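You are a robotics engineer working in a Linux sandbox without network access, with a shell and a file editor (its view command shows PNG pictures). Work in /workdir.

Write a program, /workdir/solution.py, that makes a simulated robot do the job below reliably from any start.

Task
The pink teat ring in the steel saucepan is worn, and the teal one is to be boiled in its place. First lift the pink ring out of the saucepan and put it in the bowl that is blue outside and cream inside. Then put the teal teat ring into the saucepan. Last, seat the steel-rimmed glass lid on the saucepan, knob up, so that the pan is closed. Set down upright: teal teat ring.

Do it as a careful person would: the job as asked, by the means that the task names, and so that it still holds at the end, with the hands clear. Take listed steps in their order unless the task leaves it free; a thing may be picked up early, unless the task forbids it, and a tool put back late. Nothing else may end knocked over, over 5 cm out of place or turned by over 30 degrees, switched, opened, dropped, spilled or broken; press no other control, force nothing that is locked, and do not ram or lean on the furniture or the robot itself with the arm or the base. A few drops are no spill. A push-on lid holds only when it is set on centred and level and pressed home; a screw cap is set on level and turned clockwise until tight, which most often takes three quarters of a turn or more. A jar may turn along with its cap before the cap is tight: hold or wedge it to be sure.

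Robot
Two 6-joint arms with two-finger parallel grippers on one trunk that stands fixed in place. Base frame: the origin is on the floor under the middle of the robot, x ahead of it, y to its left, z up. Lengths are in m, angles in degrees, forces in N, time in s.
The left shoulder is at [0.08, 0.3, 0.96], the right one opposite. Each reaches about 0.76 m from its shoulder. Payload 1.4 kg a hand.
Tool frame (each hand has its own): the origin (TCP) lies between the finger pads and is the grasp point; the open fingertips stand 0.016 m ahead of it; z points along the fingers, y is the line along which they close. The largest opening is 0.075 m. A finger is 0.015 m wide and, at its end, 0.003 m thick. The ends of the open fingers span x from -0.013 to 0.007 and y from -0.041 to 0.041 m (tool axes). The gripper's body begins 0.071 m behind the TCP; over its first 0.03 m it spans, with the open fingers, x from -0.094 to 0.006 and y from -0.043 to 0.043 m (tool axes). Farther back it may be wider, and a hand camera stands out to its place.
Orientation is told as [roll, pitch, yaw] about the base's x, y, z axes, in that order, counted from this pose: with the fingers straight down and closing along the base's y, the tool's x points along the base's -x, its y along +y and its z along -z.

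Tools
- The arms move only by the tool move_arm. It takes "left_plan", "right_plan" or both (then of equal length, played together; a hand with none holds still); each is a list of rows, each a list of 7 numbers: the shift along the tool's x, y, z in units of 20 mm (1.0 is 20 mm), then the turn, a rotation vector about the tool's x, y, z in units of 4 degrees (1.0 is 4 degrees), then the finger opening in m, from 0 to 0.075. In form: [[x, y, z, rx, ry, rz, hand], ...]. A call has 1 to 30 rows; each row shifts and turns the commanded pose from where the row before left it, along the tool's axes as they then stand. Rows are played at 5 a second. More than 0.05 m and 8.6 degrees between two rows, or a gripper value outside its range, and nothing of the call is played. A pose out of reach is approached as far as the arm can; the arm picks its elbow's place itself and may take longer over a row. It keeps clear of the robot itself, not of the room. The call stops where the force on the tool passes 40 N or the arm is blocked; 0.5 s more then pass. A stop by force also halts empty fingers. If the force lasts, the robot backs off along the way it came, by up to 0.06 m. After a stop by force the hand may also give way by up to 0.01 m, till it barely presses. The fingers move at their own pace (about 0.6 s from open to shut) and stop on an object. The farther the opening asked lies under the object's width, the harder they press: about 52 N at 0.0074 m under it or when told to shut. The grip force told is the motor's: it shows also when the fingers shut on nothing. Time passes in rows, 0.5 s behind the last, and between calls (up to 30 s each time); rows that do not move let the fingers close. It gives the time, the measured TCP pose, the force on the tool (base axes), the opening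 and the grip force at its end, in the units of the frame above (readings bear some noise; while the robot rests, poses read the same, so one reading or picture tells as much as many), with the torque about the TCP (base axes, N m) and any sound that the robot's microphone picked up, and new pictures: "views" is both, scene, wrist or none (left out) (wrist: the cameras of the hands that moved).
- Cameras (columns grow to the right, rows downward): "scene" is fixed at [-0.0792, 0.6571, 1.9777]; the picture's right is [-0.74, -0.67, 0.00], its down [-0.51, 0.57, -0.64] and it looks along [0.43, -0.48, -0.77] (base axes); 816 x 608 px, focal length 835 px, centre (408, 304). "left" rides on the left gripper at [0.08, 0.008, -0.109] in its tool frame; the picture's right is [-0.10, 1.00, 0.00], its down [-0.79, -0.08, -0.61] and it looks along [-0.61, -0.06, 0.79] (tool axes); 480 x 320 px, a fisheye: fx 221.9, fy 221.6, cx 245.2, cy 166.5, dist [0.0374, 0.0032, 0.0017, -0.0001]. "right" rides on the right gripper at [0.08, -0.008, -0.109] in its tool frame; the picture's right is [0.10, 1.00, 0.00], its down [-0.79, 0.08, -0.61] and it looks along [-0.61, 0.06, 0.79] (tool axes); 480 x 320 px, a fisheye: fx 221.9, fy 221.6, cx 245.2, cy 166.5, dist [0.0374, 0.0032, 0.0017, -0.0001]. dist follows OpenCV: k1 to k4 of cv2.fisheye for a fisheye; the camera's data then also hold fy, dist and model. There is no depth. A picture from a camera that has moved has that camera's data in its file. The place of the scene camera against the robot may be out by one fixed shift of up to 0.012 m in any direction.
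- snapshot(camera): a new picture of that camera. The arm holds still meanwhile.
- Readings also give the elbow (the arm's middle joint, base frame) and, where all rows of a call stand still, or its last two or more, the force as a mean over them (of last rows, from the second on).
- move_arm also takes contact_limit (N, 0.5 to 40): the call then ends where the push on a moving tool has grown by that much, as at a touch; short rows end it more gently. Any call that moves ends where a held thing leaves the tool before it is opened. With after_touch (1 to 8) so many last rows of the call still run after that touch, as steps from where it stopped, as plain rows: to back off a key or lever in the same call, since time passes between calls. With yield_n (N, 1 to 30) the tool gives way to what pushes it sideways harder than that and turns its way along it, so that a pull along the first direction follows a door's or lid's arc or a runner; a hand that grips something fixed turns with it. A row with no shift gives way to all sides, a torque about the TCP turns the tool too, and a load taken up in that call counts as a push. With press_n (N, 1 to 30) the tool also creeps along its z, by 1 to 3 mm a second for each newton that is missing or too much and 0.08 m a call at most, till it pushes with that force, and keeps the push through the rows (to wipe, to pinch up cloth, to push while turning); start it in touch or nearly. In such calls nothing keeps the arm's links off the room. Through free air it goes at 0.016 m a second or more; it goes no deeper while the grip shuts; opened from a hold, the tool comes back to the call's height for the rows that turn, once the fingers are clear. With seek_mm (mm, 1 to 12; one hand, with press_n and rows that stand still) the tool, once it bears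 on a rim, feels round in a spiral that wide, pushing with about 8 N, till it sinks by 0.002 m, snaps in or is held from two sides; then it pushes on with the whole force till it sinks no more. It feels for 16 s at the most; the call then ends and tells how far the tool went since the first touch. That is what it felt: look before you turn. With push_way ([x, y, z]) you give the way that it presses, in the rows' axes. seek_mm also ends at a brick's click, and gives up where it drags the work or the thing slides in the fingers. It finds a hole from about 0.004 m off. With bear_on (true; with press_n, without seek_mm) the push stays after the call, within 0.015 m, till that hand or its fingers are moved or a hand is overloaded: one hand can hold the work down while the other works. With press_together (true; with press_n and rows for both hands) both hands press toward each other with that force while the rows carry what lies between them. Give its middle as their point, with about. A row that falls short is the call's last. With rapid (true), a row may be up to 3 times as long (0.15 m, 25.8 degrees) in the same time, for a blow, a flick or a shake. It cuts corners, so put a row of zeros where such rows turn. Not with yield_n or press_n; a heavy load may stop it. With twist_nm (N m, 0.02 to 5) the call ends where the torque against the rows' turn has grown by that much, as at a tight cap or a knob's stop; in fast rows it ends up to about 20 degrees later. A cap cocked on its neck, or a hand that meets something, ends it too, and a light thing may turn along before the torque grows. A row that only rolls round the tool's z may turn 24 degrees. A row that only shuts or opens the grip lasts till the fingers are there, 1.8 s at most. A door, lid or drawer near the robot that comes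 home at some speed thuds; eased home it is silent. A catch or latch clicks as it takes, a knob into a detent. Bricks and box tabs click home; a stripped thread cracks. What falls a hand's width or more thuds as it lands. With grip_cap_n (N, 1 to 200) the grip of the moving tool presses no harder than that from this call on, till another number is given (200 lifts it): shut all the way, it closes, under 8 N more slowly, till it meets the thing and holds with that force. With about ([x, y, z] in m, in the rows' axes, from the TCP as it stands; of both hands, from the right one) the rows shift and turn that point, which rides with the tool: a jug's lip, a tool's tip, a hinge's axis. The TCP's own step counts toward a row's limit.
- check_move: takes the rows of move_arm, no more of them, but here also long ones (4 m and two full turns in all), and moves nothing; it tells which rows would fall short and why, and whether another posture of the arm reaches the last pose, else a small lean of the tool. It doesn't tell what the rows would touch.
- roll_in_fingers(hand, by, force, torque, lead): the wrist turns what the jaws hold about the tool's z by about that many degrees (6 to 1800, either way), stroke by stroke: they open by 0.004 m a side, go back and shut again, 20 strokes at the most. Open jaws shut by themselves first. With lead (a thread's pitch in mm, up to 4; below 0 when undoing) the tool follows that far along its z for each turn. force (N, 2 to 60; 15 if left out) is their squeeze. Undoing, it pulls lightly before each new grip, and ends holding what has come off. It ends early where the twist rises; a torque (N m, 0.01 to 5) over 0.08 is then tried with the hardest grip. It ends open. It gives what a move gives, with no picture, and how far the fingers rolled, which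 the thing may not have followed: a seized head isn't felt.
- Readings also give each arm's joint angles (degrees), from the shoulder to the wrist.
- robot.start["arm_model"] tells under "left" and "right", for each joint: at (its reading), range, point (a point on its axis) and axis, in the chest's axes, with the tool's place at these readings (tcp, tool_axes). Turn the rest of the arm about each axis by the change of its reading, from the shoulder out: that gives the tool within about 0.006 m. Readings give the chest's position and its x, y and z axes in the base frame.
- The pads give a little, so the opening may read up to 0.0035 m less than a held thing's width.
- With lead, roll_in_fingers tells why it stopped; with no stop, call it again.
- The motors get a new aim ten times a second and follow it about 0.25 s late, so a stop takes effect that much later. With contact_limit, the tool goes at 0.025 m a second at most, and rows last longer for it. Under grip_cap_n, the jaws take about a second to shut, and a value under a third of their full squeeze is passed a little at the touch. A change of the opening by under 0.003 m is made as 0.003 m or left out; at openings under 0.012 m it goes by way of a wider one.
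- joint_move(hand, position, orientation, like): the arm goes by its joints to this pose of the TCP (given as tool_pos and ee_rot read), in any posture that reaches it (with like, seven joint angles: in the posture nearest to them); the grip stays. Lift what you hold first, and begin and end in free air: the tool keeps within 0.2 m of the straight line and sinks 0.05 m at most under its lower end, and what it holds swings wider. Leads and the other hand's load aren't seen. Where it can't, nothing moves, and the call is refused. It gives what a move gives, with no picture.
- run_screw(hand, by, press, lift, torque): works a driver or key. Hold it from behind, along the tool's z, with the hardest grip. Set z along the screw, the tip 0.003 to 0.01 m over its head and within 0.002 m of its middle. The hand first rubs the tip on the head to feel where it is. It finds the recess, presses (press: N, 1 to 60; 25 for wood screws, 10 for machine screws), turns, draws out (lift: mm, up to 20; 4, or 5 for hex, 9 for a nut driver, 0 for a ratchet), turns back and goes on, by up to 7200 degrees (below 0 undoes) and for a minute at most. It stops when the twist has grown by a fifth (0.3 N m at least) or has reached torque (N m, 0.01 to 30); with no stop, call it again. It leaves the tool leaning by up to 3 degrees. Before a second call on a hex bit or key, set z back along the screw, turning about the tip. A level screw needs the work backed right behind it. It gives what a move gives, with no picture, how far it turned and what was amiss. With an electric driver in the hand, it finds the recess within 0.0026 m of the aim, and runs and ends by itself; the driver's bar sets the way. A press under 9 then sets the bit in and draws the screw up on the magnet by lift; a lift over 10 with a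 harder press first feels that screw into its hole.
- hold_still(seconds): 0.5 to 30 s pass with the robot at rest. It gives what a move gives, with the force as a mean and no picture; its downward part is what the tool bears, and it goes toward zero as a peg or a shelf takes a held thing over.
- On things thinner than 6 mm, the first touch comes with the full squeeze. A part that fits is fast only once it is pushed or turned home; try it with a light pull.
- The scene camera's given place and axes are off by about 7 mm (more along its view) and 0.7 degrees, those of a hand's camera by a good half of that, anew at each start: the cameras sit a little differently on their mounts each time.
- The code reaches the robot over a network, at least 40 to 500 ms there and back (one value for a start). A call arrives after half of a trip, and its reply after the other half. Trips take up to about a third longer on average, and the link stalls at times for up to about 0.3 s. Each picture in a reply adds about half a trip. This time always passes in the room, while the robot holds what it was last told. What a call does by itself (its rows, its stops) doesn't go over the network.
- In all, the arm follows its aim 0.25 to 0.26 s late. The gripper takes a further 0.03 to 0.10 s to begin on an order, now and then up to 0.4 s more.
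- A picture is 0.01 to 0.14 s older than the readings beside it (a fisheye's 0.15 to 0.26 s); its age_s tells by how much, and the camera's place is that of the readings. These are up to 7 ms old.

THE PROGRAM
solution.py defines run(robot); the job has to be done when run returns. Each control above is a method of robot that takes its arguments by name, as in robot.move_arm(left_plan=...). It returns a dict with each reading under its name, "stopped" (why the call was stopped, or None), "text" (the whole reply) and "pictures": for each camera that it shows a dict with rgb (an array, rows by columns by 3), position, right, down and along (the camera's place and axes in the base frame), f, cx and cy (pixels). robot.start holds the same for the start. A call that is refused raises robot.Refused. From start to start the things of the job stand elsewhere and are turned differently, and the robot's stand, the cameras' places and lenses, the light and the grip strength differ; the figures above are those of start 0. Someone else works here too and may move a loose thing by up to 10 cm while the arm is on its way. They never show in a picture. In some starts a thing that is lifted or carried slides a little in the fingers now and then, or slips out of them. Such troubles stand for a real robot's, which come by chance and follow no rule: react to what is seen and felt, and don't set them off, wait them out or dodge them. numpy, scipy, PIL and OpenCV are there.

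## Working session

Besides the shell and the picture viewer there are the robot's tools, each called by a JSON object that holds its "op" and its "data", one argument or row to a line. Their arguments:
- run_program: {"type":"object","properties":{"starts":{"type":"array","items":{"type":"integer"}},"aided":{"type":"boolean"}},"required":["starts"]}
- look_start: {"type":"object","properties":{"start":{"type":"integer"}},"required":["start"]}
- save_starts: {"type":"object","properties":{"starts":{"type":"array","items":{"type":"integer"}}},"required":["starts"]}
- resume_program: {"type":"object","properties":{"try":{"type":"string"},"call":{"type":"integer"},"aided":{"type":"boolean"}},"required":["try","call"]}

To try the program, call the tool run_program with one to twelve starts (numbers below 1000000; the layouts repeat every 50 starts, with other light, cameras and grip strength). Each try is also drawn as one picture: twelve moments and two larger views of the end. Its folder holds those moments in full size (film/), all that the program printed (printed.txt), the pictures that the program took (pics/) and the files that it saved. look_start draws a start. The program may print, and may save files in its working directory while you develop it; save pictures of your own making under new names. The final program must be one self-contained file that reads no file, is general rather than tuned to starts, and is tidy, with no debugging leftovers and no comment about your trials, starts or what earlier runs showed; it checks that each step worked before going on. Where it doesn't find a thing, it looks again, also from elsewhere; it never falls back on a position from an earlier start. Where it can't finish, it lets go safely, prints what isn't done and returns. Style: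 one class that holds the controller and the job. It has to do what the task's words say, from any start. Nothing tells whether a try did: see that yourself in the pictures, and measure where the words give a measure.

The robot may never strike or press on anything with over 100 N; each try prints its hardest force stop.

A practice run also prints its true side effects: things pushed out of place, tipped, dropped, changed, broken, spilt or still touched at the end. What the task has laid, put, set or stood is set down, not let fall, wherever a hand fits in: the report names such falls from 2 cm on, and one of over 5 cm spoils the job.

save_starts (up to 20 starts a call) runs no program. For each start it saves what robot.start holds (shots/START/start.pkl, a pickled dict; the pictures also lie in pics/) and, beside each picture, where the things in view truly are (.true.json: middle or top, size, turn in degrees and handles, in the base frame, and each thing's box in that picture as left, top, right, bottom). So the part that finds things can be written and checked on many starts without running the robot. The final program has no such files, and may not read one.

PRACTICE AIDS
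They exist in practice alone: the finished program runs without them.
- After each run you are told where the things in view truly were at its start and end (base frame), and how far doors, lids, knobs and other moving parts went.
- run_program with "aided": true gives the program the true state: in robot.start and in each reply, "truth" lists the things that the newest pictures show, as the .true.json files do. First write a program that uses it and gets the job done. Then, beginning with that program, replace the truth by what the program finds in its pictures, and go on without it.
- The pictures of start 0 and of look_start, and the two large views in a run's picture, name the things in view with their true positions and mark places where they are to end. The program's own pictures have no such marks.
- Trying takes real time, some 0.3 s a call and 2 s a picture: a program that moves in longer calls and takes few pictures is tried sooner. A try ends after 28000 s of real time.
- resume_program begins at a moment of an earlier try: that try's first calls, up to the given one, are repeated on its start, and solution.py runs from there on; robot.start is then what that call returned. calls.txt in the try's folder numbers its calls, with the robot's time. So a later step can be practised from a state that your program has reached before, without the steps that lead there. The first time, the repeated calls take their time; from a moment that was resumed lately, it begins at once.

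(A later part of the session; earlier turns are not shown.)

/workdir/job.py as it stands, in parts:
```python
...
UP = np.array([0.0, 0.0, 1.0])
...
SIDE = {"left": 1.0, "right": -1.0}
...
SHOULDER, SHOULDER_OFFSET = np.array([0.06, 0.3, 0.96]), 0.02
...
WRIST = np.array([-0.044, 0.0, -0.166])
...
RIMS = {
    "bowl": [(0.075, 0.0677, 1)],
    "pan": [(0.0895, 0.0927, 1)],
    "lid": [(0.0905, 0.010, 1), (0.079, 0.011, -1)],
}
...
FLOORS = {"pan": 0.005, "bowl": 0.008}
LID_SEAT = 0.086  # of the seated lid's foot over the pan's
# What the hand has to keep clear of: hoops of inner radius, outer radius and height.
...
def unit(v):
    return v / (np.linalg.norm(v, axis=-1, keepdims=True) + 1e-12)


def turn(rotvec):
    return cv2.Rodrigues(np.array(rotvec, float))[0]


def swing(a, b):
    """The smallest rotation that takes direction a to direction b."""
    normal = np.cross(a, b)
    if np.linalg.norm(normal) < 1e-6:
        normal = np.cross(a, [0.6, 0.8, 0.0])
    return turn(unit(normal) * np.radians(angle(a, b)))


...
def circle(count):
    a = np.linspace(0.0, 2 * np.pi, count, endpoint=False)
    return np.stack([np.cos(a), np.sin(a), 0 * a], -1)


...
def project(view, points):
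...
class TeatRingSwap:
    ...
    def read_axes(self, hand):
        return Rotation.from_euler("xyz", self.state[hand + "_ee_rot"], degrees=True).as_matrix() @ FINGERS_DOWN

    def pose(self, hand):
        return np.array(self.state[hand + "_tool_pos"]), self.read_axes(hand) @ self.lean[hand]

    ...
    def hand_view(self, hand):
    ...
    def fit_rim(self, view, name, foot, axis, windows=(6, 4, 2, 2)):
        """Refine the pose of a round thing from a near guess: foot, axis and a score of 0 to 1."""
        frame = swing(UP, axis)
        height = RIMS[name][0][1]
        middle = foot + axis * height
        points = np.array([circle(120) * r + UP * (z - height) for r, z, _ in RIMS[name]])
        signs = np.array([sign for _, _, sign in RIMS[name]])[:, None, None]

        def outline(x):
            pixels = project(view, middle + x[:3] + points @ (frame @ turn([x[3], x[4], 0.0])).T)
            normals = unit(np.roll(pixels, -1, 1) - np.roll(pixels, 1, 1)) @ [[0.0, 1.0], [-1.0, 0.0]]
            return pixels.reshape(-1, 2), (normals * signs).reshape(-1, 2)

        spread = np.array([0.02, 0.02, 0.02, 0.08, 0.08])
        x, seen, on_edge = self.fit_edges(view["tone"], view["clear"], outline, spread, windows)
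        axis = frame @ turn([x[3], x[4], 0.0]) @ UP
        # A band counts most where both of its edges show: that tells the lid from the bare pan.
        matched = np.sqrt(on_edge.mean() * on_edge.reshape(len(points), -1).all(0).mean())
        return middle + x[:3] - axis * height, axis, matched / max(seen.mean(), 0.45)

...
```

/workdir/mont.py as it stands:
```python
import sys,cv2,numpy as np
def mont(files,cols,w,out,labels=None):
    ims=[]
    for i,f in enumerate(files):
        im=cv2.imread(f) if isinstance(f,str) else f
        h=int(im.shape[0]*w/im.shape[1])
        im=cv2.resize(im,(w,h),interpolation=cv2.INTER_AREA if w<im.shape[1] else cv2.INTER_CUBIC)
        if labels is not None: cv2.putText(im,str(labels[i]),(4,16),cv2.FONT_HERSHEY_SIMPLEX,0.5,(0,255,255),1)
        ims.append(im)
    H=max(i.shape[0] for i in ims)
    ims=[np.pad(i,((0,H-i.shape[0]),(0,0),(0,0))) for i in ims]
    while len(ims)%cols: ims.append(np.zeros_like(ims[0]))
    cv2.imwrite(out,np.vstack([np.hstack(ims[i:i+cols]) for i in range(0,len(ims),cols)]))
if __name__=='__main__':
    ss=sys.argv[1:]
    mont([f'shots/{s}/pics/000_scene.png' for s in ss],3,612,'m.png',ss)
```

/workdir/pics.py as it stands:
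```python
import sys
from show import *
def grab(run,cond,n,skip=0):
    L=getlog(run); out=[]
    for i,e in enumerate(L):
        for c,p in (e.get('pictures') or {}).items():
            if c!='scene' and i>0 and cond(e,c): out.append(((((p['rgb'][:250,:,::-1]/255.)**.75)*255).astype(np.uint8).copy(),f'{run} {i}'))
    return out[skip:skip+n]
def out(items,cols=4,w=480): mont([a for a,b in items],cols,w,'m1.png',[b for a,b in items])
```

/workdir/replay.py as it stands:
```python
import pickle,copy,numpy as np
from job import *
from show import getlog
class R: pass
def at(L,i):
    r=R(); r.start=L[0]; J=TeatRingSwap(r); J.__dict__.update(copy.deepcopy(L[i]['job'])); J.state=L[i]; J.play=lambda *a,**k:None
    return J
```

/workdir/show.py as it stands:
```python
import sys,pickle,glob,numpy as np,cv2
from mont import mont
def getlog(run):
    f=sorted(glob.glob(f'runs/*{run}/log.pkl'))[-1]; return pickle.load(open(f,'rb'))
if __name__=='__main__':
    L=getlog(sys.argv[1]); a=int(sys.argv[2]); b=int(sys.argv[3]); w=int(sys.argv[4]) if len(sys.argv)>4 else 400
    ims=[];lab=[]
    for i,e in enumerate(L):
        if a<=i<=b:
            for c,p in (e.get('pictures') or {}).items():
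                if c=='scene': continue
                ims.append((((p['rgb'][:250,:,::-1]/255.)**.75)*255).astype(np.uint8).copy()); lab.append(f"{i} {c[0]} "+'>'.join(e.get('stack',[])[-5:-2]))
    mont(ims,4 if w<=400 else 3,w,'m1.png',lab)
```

View /workdir/m1.png

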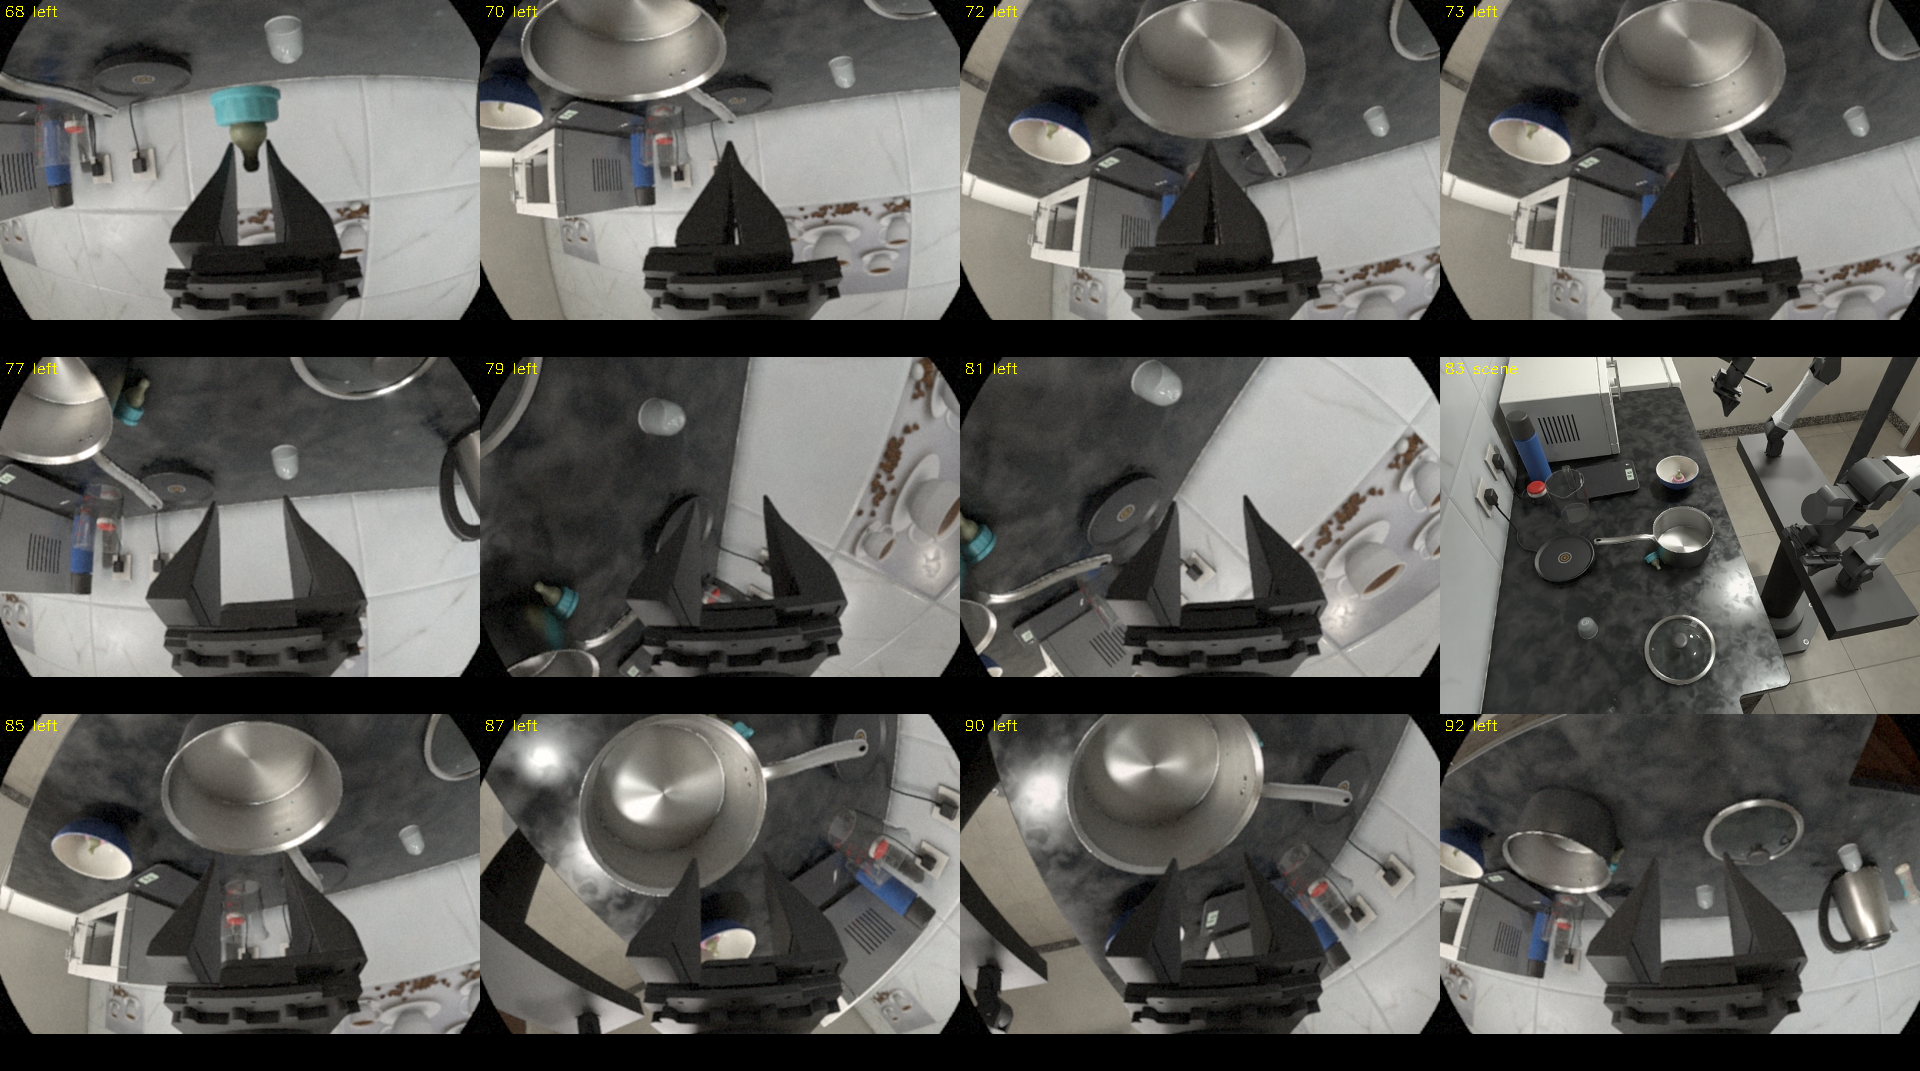

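```bash
cd /workdir && cat > t_c.py <<'E'
from pics import *
from replay import at,project,circle,UP,RIMS
items=[]
def add(run,cond,n,skip=0):
    L=getlog(run); k=0
    for i,e in enumerate(L):
        if i and (e.get('pictures') or {}).get('left') is not None and cond(e):
            k+=1
            if skip<k<=skip+n:
                im=e['pictures']['left']['rgb'][:190,60:440,::-1]
                im=cv2.resize((((im/255.)**.75)*255).astype(np.uint8),None,fx=2.5,fy=2.5,interpolation=cv2.INTER_CUBIC)
                items.append((im,f'{run} {i}'))
add('016_start207',lambda e:'approach' in e['stack'] and e['job']['grip']['left']>0.07,2)
add('016_start213',lambda e:'approach' in e['stack'] and e['job']['grip']['left']>0.07,1,2)
add('016_start213',lambda e:'lower' in e['stack'] and e['job']['held'][0]=='lid',4)
add('016_start207',lambda e:'pick' in e['stack'] and e['job']['held'] and e['job']['held'][0]=='lid',1)
out(items,2,950)
E
python t_c.py
```

```text
(no output)
```

View /workdir/m1.png

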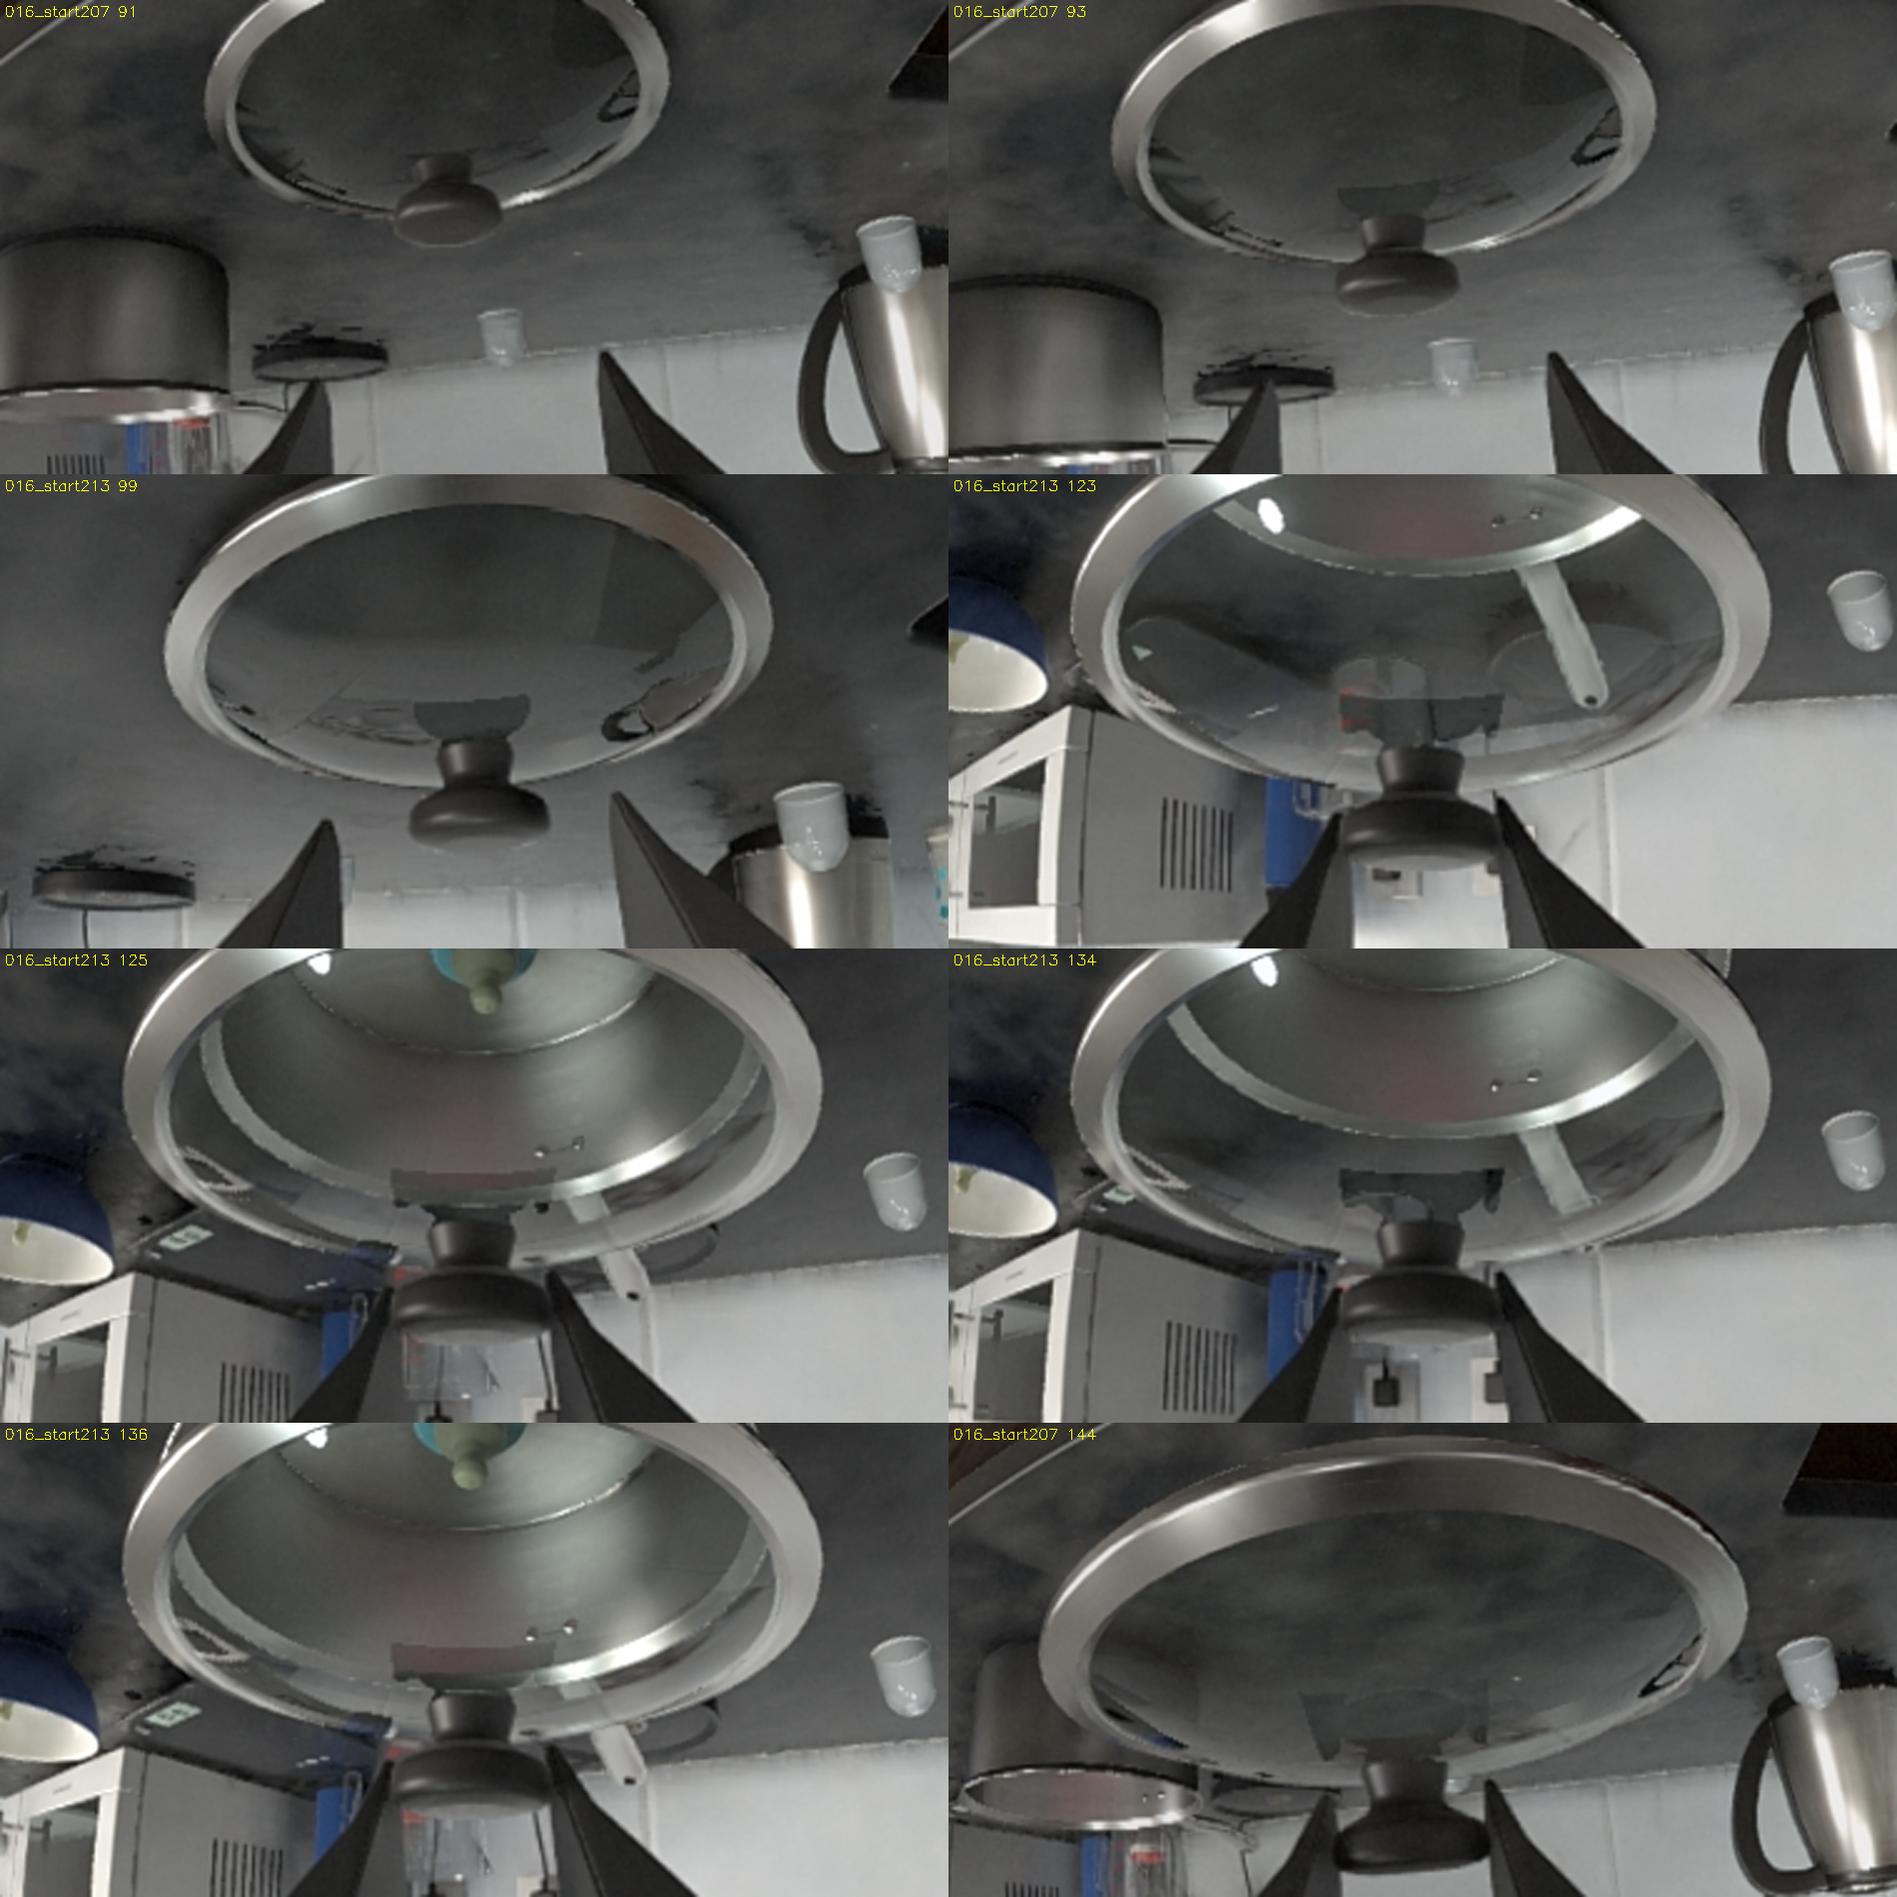

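```bash
cd /workdir && python - <<'E'
s=open('job.py').read()
s=s.replace('''        signs = np.array([sign for _, _, sign in RIMS[name]])[:, None, None]

        def outline(x):
            pixels = project(view, middle + x[:3] + points @ (frame @ turn([x[3], x[4], 0.0])).T)
            normals = unit(np.roll(pixels, -1, 1) - np.roll(pixels, 1, 1)) @ [[0.0, 1.0], [-1.0, 0.0]]
            return pixels.reshape(-1, 2), (normals * signs).reshape(-1, 2)
''','''        signs = np.array([sign for _, _, sign in RIMS[name]])[:, None, None]
        if name == "lid":  # on the far side the band's inner edge is the lower one of its skirt
            facing = circle(120) @ unit((view["origin"] - middle) @ frame * [1.0, 1.0, 0.0])
            points[1, :, 2] -= LID_SKIRT[0] * np.clip((LID_SKIRT[1] - facing) / 0.2, 0.0, 1.0)

        def outline(x):
            pixels = project(view, middle + x[:3] + points @ (frame @ turn([x[3], x[4], 0.0])).T)
            normals = unit(np.roll(pixels, -1, 1) - np.roll(pixels, 1, 1)) @ [[0.0, 1.0], [-1.0, 0.0]]
            return pixels.reshape(-1, 2), (normals * signs).reshape(-1, 2)
''')
s=s.replace("LID_SEAT = 0.086","LID_SKIRT = [0.008, 0.5]\nLID_SEAT = 0.086")
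open('job.py','w').write(s)
E
cat > t_lid.py <<'E'
from replay import *
import job
cases=[]
for run in ('016_start207','016_start213','015_start17','015_start40','016_start202','016_start205'):
    L=getlog(run); k=0
    for i,e in enumerate(L[:-1]):
        if i and (e.get('pictures') or {}).get('left') is not None and 'lid' in e['job']['place']:
            J=at(L,i); v=J.hand_view('left'); h=e['job']['held']
            if h and h[0]=='lid':
                p,a=J.pose('left'); cases.append(('held',J,v,p+a@h[1],a@h[2]))
            elif 'approach' in e['stack'] and e['job']['grip']['left']>0.07 and k<3: k+=1; cases.append(('near',J,v,J.place['lid'],UP))
            elif 'confirm' in e['stack'] and e['job']['grip']['left']>0.07: cases.append(('seat' if J.place['lid'][2]>0.9 else 'far',J,v,J.place['lid'],UP))
cases=[c for k in ('held','near','far','seat') for c in [c for c in cases if c[0]==k][::3 if k=='held' else 2][:10]]
def ev(tag):
    r={}
    for k,J,v,f,a in cases: r.setdefault(k,[]).append(J.fit_rim(v,'lid',f,a,(8,4,2,2))[2])
    print(tag,{k:'%.2f/%.2f'%(np.mean(x),np.min(x)) for k,x in r.items()},flush=True)
for d in (0,0.003,0.005,0.007,0.01):
  for r2 in (0.078,0.079,0.080):
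    job.LID_SKIRT[:]=[d,0.6]; job.RIMS['lid'][1]=(r2,0.011,-1); ev((d,r2))
E
python t_lid.py
```

```text
(0, 0.078) {'held': '0.31/0.19', 'near': '0.49/0.27', 'far': '0.46/0.00', 'seat': '0.55/0.51'}
(0, 0.079) {'held': '0.41/0.28', 'near': '0.63/0.41', 'far': '0.55/0.00', 'seat': '0.59/0.53'}
(0, 0.08) {'held': '0.24/0.15', 'near': '0.50/0.22', 'far': '0.52/0.00', 'seat': '0.45/0.37'}
(0.003, 0.078) {'held': '0.16/0.05', 'near': '0.24/0.13', 'far': '0.34/0.00', 'seat': '0.27/0.15'}
(0.003, 0.079) {'held': '0.31/0.16', 'near': '0.40/0.31', 'far': '0.48/0.00', 'seat': '0.45/0.35'}
(0.003, 0.08) {'held': '0.41/0.32', 'near': '0.45/0.36', 'far': '0.51/0.00', 'seat': '0.52/0.46'}
(0.005, 0.078) {'held': '0.20/0.15', 'near': '0.29/0.18', 'far': '0.28/0.00', 'seat': '0.26/0.23'}
(0.005, 0.079) {'held': '0.28/0.16', 'near': '0.38/0.28', 'far': '0.39/0.00', 'seat': '0.32/0.28'}
(0.005, 0.08) {'held': '0.31/0.19', 'near': '0.37/0.26', 'far': '0.44/0.00', 'seat': '0.37/0.31'}
(0.007, 0.078) {'held': '0.20/0.14', 'near': '0.31/0.21', 'far': '0.28/0.00', 'seat': '0.23/0.13'}
(0.007, 0.079) {'held': '0.29/0.15', 'near': '0.42/0.32', 'far': '0.36/0.00', 'seat': '0.28/0.15'}
(0.007, 0.08) {'held': '0.30/0.20', 'near': '0.38/0.25', 'far': '0.36/0.00', 'seat': '0.32/0.26'}
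(0.01, 0.078) {'held': '0.20/0.09', 'near': '0.30/0.10', 'far': '0.33/0.00', 'seat': '0.23/0.18'}
(0.01, 0.079) {'held': '0.26/0.17', 'near': '0.35/0.24', 'far': '0.38/0.00', 'seat': '0.24/0.22'}
(0.01, 0.08) {'held': '0.25/0.16', 'near': '0.33/0.22', 'far': '0.38/0.00', 'seat': '0.28/0.21'}
```

```bash
cd /workdir && sed -i '/^for d in/,$d' t_lid.py && cat >> t_lid.py <<'E'
cases=[c for c in cases if c[1].fit_rim(c[2],'lid',c[3],c[4],(8,4,2,2))[2]>0.1]
for d in (0,0.001):
 for z2 in (0.010,0.011,0.012):
  for r2 in (0.0787,0.0793):
    job.LID_SKIRT[:]=[d,0.6]; job.RIMS['lid'][1]=(r2,z2,-1); ev((d,r2,z2))
E
python t_lid.py
cat > t_c.py <<'E'
from replay import *
from pics import out
import job; job.LID_SKIRT[0]=0
items=[]
for run,i in (('016_start207',93),('016_start213',99),('016_start207',144),('016_start213',134)):
    L=getlog(run); J=at(L,i); v=J.hand_view('left'); h=J.held
    p,a=J.pose('left'); f,ax=(p+a@h[1],a@h[2]) if h else (J.place['lid'],UP)
    f,ax,s=J.fit_rim(v,'lid',f,ax,(12,8,4,2,2))
    im=cv2.resize((((v['rgb'][:190,60:440,::-1]/255.)**.75)*255).astype(np.uint8),None,fx=4,fy=4,interpolation=cv2.INTER_CUBIC)
    for r,z,_ in RIMS['lid']:
        for q in project(v,f+(circle(90)*r+UP*z)@swing(UP,ax).T): cv2.circle(im,tuple(((q-[60,0]+.5)*4-.5).round().astype(int).tolist()),2,(0,0,255),-1)
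    items.append((im,f'{run} {i} {s:.2f}'))
out(items,2,950)
E
python t_c.py
```

```text
(0, 0.0787, 0.01) {'held': '0.47/0.33', 'near': '0.60/0.46', 'far': '0.66/0.07', 'seat': '0.60/0.54'}
(0, 0.0793, 0.01) {'held': '0.55/0.45', 'near': '0.65/0.51', 'far': '0.72/0.20', 'seat': '0.63/0.57'}
(0, 0.0787, 0.011) {'held': '0.38/0.26', 'near': '0.61/0.35', 'far': '0.65/0.10', 'seat': '0.59/0.55'}
(0, 0.0793, 0.011) {'held': '0.42/0.29', 'near': '0.64/0.46', 'far': '0.70/0.13', 'seat': '0.56/0.49'}
(0, 0.0787, 0.012) {'held': '0.29/0.23', 'near': '0.57/0.30', 'far': '0.63/0.13', 'seat': '0.53/0.47'}
(0, 0.0793, 0.012) {'held': '0.28/0.20', 'near': '0.50/0.31', 'far': '0.65/0.14', 'seat': '0.45/0.38'}
(0.001, 0.0787, 0.01) {'held': '0.36/0.25', 'near': '0.47/0.34', 'far': '0.64/0.09', 'seat': '0.53/0.43'}
(0.001, 0.0793, 0.01) {'held': '0.52/0.40', 'near': '0.57/0.49', 'far': '0.70/0.18', 'seat': '0.60/0.55'}
(0.001, 0.0787, 0.011) {'held': '0.41/0.30', 'near': '0.57/0.35', 'far': '0.63/0.08', 'seat': '0.58/0.53'}
(0.001, 0.0793, 0.011) {'held': '0.53/0.41', 'near': '0.62/0.48', 'far': '0.68/0.08', 'seat': '0.59/0.53'}
(0.001, 0.0787, 0.012) {'held': '0.37/0.23', 'near': '0.60/0.32', 'far': '0.61/0.09', 'seat': '0.57/0.51'}
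(0.001, 0.0793, 0.012) {'held': '0.36/0.26', 'near': '0.61/0.35', 'far': '0.67/0.13', 'seat': '0.55/0.49'}
```

View /workdir/m1.png

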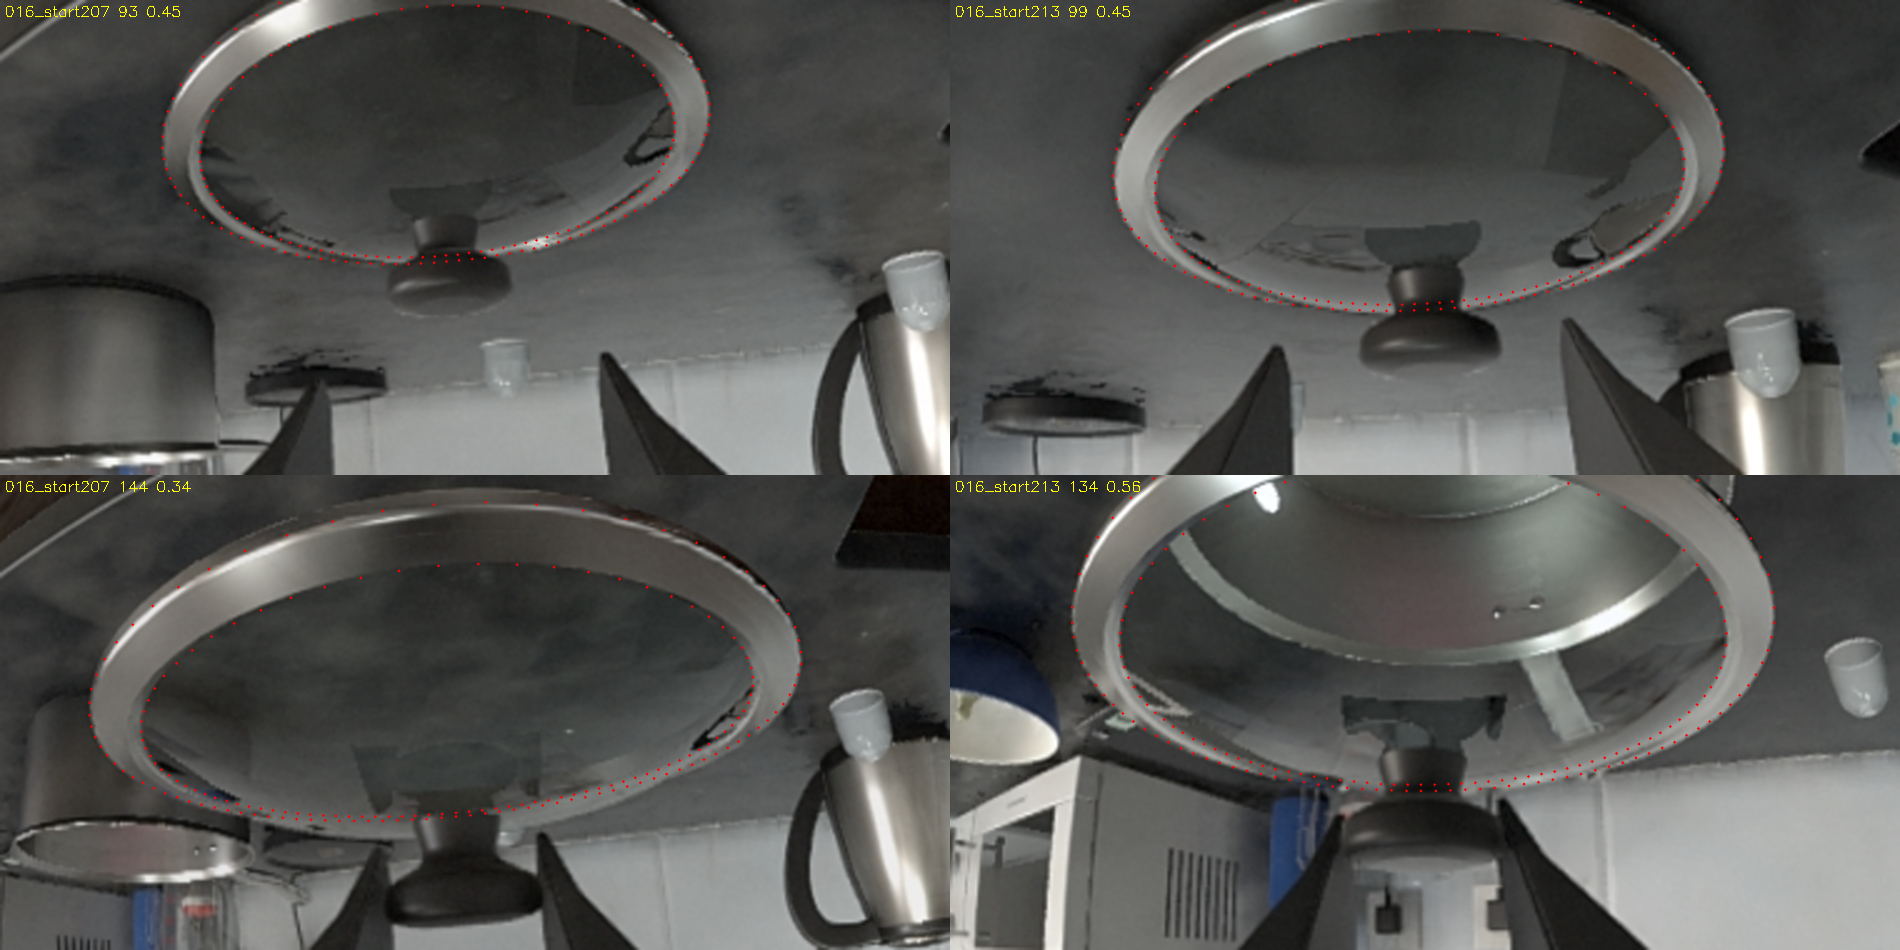

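```bash
cd /workdir && python - <<'E'
s=open('job.py').read()
a=s.index('        if name == "lid":  # on the far side'); b=s.index('\n        def outline(x):\n            pixels = project(view, middle')
s=s[:a]+s[b:]
s=s.replace("LID_SKIRT = [0.008, 0.5]\n","")
open('job.py','w').write(s)
E
sed -i '/^for d in/,$d' t_lid.py && cat >> t_lid.py <<'E'
for z2 in (0.009,0.0095,0.010):
  for r2 in (0.0793,0.0796,0.0799):
    job.RIMS['lid'][1]=(r2,z2,-1); ev((r2,z2))
E
python t_lid.py
```

```text
(0.0793, 0.009) {'held': '0.49/0.35', 'near': '0.56/0.46', 'far': '0.71/0.23', 'seat': '0.62/0.60'}
(0.0796, 0.009) {'held': '0.49/0.36', 'near': '0.55/0.45', 'far': '0.70/0.25', 'seat': '0.63/0.60'}
(0.0799, 0.009) {'held': '0.47/0.36', 'near': '0.54/0.41', 'far': '0.67/0.30', 'seat': '0.59/0.46'}
(0.0793, 0.0095) {'held': '0.53/0.30', 'near': '0.62/0.47', 'far': '0.71/0.22', 'seat': '0.64/0.59'}
(0.0796, 0.0095) {'held': '0.51/0.40', 'near': '0.59/0.43', 'far': '0.72/0.25', 'seat': '0.64/0.61'}
(0.0799, 0.0095) {'held': '0.45/0.35', 'near': '0.57/0.39', 'far': '0.68/0.30', 'seat': '0.61/0.56'}
(0.0793, 0.01) {'held': '0.55/0.45', 'near': '0.65/0.51', 'far': '0.72/0.20', 'seat': '0.63/0.57'}
(0.0796, 0.01) {'held': '0.52/0.42', 'near': '0.61/0.44', 'far': '0.73/0.24', 'seat': '0.63/0.58'}
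(0.0799, 0.01) {'held': '0.41/0.33', 'near': '0.57/0.40', 'far': '0.69/0.28', 'seat': '0.60/0.55'}
```

```bash
cd /workdir && sed -i 's/"lid": \[(0.0905, 0.010, 1), (0.079, 0.011, -1)\]/"lid": [(0.0905, 0.010, 1), (0.0793, 0.010, -1)]/' job.py && cat > t_k.py <<'E'
from replay import *
L=getlog('016_start209')
for h in SIDE:
    m=L[0]['arm_model'][h]
    print(h,[(j['range']) for j in (m['joints'] if 'joints' in m else m)] if True else m)
def joints(hand,position,axes):
    wrist=position+axes@WRIST-SHOULDER*[1,SIDE[hand],1]
    rad=unit(wrist*[1,1,0]); tan=np.cross(UP,rad)
    z=axes[:,2]; j5=np.degrees(np.arcsin(z@tan))
    n=unit(np.cross(tan,z))
    j6=np.degrees(np.arctan2(axes[:,1]@n,axes[:,0]@n))
    return np.degrees(np.arctan2(rad[1],rad[0])),j5,j6
for i in (5,20,60,69,78,80,86,89):
    J=at(L,i); p=np.array(L[i]['left_tool_pos']); print(L[i]['left_joint angles'],np.round(joints('left',p,J.read_axes('left')),1))
E
python t_k.py
```

```text
Traceback (most recent call last):
  File "/workdir/t_k.py", line 5, in <module>
    print(h,[(j['range']) for j in (m['joints'] if 'joints' in m else m)] if True else m)
              ~^^^^^^^^^
TypeError: string indices must be integers, not 'str'
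```

```bash
cd /workdir && sed -i 's/^    print(h,.*/    print(h,str(m)[:900])/' t_k.py && python t_k.py
```

```text
left {'at': [-0.3, 26.85, 0.0, 93.23, 60.93, 89.65, -0.28], 'range': [[-148.0, 173.0], [-88.0, 118.0], [0.0, 0.0], [2.0, 175.0], [-88.0, 88.0], [2.0, 178.0], [-118.0, 118.0]], 'point': [[0.06, 0.3, -0.0409], [0.08, 0.3001, 0.0], [0.08, 0.3001, 0.0], [0.1992, 0.3007, 0.2355], [0.4413, 0.302, 0.1646], [0.4795, 0.3022, 0.09], [0.4394, 0.3018, 0.0554]], 'axis': [[0.0, 0.0, -1.0], [-0.0052, 1.0, 0.0], [0.0, 0.0, 0.0], [-0.0052, 1.0, 0.0], [-0.0052, 1.0, 0.0], [0.9998, 0.0052, -0.0176], [0.0175, 0.0062, 0.9998]], 'slides': [False, False, False, False, False, False, False], 'tcp': [0.3931, 0.3009, -0.0748], 'tool_axes': [[-0.9998, -0.0004, 0.0176], [-0.0005, 1.0, -0.0062], [-0.0175, -0.0062, -0.9998]]}
right {'at': [-0.05, 8.04, 0.0, 118.38, 53.49, 89.59, -0.29], 'range': [[-148.0, 173.0], [-88.0, 118.0], [0.0, 0.0], [2.0, 175.0], [-88.0, 88.0], [2.0, 178.0], [-118.0, 118.0]], 'point': [[0.06, -0.3, -0.0409], [0.08, -0.3, 0.0], [0.08, -0.3, 0.0], [0.1169, -0.3, 0.2614], [0.3497, -0.3002, 0.1642], [0.3893, -0.3003, 0.0903], [0.3499, -0.3, 0.0549]], 'axis': [[0.0, 0.0, 1.0], [0.0008, 1.0, 0.0], [0.0, 0.0, 0.0], [0.0008, 1.0, 0.0], [0.0008, 1.0, 0.0], [-1.0, 0.0008, -0.0015], [0.0015, 0.0071, -1.0]], 'slides': [False, False, False, False, False, False, False], 'tcp': [0.3061, -0.2992, -0.0761], 'tool_axes': [[-1.0, -0.0042, -0.0015], [-0.0042, 1.0, 0.0071], [0.0015, 0.0071, -1.0]]}Traceback (most recent call last):
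  File "/workdir/t_k.py", line 14, in <module>
    J=at(L,i); p=np.array(L[i]['left_tool_pos']); print(L[i]['left_joint angles'],np.round(joints('left',p,J.read_axes('left')),1))
                          ~~~~^^^^^^^^^^^^^^^^^
KeyError: 'left_tool_pos'
```

```bash
cd /workdir && sed -i 's/for i in (5,20,60,69,78,80,86,89)/for i in (20,60,69,78,80,86,89)/; /^for h in SIDE/,+2d' t_k.py && python t_k.py
```

```text
[-8.0, -25.7, 0.0, 108.4, 71.0, 90.0, -0.3] [ 8.   0.1 -0.3]
[3.5, 46.0, 0.0, 59.8, 19.7, 88.9, 0.2] [-3.6 -1.1  0.2]
[15.5, 14.0, 0.0, 86.9, 34.5, 87.6, -2.2] [-15.5  -2.4  -2.2]
[7.1, 50.0, 0.0, 42.9, 34.5, 96.6, -71.9] [ -7.1   6.6 -71.9]
[6.6, 62.4, 0.0, 15.4, 49.9, 95.1, -48.7] [ -6.6   5.1 -48.7]
[33.1, 40.9, 0.0, 42.7, 75.9, 96.0, -67.6] [-33.1   6.  -67.6]
[31.4, 51.9, 0.0, 20.1, 87.1, 94.0, -46.3] [-31.4   4.  -46.3]
```

```bash
cd /workdir && cat > t_c.py <<'E'
from show import *
L=getlog('016_start209')
for i in (78,80,86,88,89):
    e=L[i]; print(i,e['call'],e['stack'][2:],e['time'],e['left_tool_pos'],e['left_ee_rot'],len(e['args'].get('left_plan',[])),np.round(np.sum(e['args']['left_plan'],0),1),e['stopped'],e['text'].split('\n')[-2:])
E
python t_c.py
```

```text
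78 move_arm ['locate', 'confirm', 'go_and_face', 'move', 'play'] 128.5 [0.7102, 0.2804, 1.0242] [52.2, -10.4, -80.8] 16 [-3.   3.2  4.3 -4.  -3.3 18.4  0.7] None ['chest position: [0.0, 0.0001, 0.9599]', 'chest axes: [[1.0, 0.0, 0.0], [0.0, 1.0, 0.0], [0.0, 0.0, 1.0]]']
80 move_arm ['locate', 'confirm', 'go_and_face', 'move', 'play'] 132.2 [0.7112, 0.2723, 1.0247] [45.9, -28.7, -65.2] 30 [ -0.2  -1.8   0.5   2.8  -0.3 -37.3   1.3] None ['chest position: [0.0, 0.0001, 0.9599]', 'chest axes: [[1.0, 0.0, 0.0], [0.0, 1.0, 0.0], [0.0, 0.0, 1.0]]']
86 move_arm ['locate', 'confirm', 'go_and_face', 'move', 'play'] 145.8 [0.5073, 0.0776, 1.02] [21.1, -2.4, -100.1] 16 [-1.5  0.9  0.9 -1.1  0.8 19.   0.7] None ['chest position: [0.0, 0.0001, 0.9599]', 'chest axes: [[1.0, 0.0, 0.0], [0.0, 1.0, 0.0], [0.0, 0.0, 1.0]]']
88 move_arm ['locate', 'confirm', 'go_and_face', 'move', 'play'] 149.8 [0.5051, 0.0788, 1.0148] [16.7, -9.8, -79.1] 30 [ -0.4   0.4  -0.2   2.3  -2.  -37.6   1.3] None ['chest position: [0.0, 0.0001, 0.9599]', 'chest axes: [[1.0, 0.0, 0.0], [0.0, 1.0, 0.0], [0.0, 0.0, 1.0]]']
89 move_arm ['locate', 'confirm', 'go_and_face', 'move', 'play'] 150.8 [0.5079, 0.077, 1.0225] [18.0, -11.5, -78.8] 1 [-0.  -0.  -0.   0.  -0.  -0.1  0. ] None ['chest position: [0.0, 0.0001, 0.9599]', 'chest axes: [[1.0, 0.0, 0.0], [0.0, 1.0, 0.0], [0.0, 0.0, 1.0]]']
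```

```bash
cd /workdir && cat > t_c.py <<'E'
from show import *
L=getlog('016_start209')
print(L[79]['time'],L[80]['text']); print([k for k in L[80]])
print(np.round(L[80]['args']['left_plan'],2)[::3])
E
python t_c.py; sed -n 78,84p runs/016_start209/calls.txt | cut -c1-200
```

```text
129.5 time: 132.2
left_tool_pos: [0.7112, 0.2723, 1.0247]
left_ee_rot: [45.9, -28.7, -65.2]
left_force: [-2.6, -0.1, 1.0]
left_wrist_torque: [-0.01, -0.09, -0.03]
left_finger_gap: 0.0446
left_grip_force: 0.0
left_joint angles: [6.6, 62.4, 0.0, 15.4, 49.9, 95.1, -48.7]
left_elbow: [0.3122, 0.271, 1.082]
left hand out of reach, approached as far as the arm can: row 9 (row 9: the arm is stretched; short by 0.002 m and 4.0 degrees)
right_tool_pos: [0.2616, -0.3295, 1.0532]
right_ee_rot: [0.3, -25.4, -7.9]
right_force: [-0.3, -0.2, -0.5]
right_wrist_torque: [-0.03, 0.02, 0.02]
right_finger_gap: 0.0446
right_grip_force: 0.0
right_joint angles: [-8.7, -25.7, 0.0, 108.2, 72.1, 89.4, -0.7]
right_elbow: [-0.033, -0.2859, 1.1982]
left joints allow a turn about the tool's z of: [0.0, 0.0]
chest position: [0.0, 0.0001, 0.9599]
chest axes: [[1.0, 0.0, 0.0], [0.0, 1.0, 0.0], [0.0, 0.0, 1.0]]
['stopped', 'text', 'time', 'left_tool_pos', 'left_ee_rot', 'left_force', 'left_wrist_torque', 'left_finger_gap', 'left_grip_force', 'left_joint angles', 'left_elbow', 'left hand out of reach, approached as far as the arm can', 'right_tool_pos', 'right_ee_rot', 'right_force', 'right_wrist_torque', 'right_finger_gap', 'right_grip_force', 'right_joint angles', 'right_elbow', "left joints allow a turn about the tool's z of", 'chest position', 'chest axes', 'truth', 'pictures', 'call', 'args', 'stack', 'job']
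[[-0.01 -0.    0.    0.01 -0.   -0.1   0.04]
 [-0.04 -0.01  0.01  0.05 -0.01 -0.7   0.04]
 [-0.07 -0.04  0.01  0.09 -0.01 -1.23  0.04]
 [-0.08 -0.07  0.02  0.12 -0.01 -1.64  0.04]
 [-0.05 -0.11  0.02  0.14 -0.01 -1.89  0.04]
 [-0.01 -0.13  0.03  0.15 -0.02 -1.95  0.04]
 [ 0.04 -0.11  0.03  0.14 -0.01 -1.82  0.04]
 [ 0.06 -0.07  0.02  0.11 -0.01 -1.52  0.04]
 [ 0.06 -0.04  0.02  0.08 -0.01 -1.06  0.04]
 [ 0.03 -0.01  0.01  0.04 -0.   -0.51  0.04]]
78 128.5 s move_arm
79 129.5 s move_arm
80 132.2 s move_arm
81 133.2 s move_arm
82 137.3 s move_arm
83 137.5 s snapshot
84 140.8 s move_arm
```

```bash
cd /workdir && cat > t_c.py <<'E'
from show import *
L=getlog('016_start209')
for i in (68,77,79,83):
    print(i,[t for t in L[i]['truth'] if 'ring' in t['name']])
E
python t_c.py
```

```text
68 [{'name': 'teat ring', 'centre': [0.457, -0.213, 0.884], 'size': [0.046, 0.046, 0.052], 'yaw': -118.0, 'tilt': 0, 'foot_top_z': [0.858, 0.91]}, {'name': 'teat ring', 'centre': [0.677, 0.257, 0.996], 'size': [0.046, 0.046, 0.052], 'yaw': -97.0, 'tilt': 2, 'foot_top_z': [0.97, 1.023]}, {'name': 'measuring jug', 'centre': [0.83, -0.147, 0.922], 'size': [0.173, 0.12, 0.145], 'yaw': -90.0, 'tilt': 0, 'foot_top_z': [0.85, 0.995], 'handles': [[0.83, -0.228, 0.93]]}]
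77 [{'name': 'teat ring', 'centre': [0.457, -0.213, 0.884], 'size': [0.046, 0.046, 0.052], 'yaw': -118.0, 'tilt': 0, 'foot_top_z': [0.858, 0.91]}, {'name': 'teat ring', 'centre': [0.595, 0.128, 0.865], 'size': [0.046, 0.046, 0.052], 'yaw': -65.0, 'tilt': 117, 'foot_top_z': [0.832, 0.898]}]
79 [{'name': 'teat ring', 'centre': [0.457, -0.213, 0.884], 'size': [0.046, 0.046, 0.052], 'yaw': -118.0, 'tilt': 0, 'foot_top_z': [0.858, 0.91]}, {'name': 'teat ring', 'centre': [0.595, 0.128, 0.865], 'size': [0.046, 0.046, 0.052], 'yaw': -65.0, 'tilt': 117, 'foot_top_z': [0.832, 0.898]}]
83 [{'name': 'teat ring', 'centre': [0.457, -0.213, 0.884], 'size': [0.046, 0.046, 0.052], 'yaw': -118.0, 'tilt': 0, 'foot_top_z': [0.858, 0.91]}, {'name': 'teat ring', 'centre': [0.595, 0.128, 0.865], 'size': [0.046, 0.046, 0.052], 'yaw': -65.0, 'tilt': 117, 'foot_top_z': [0.832, 0.898]}]
```

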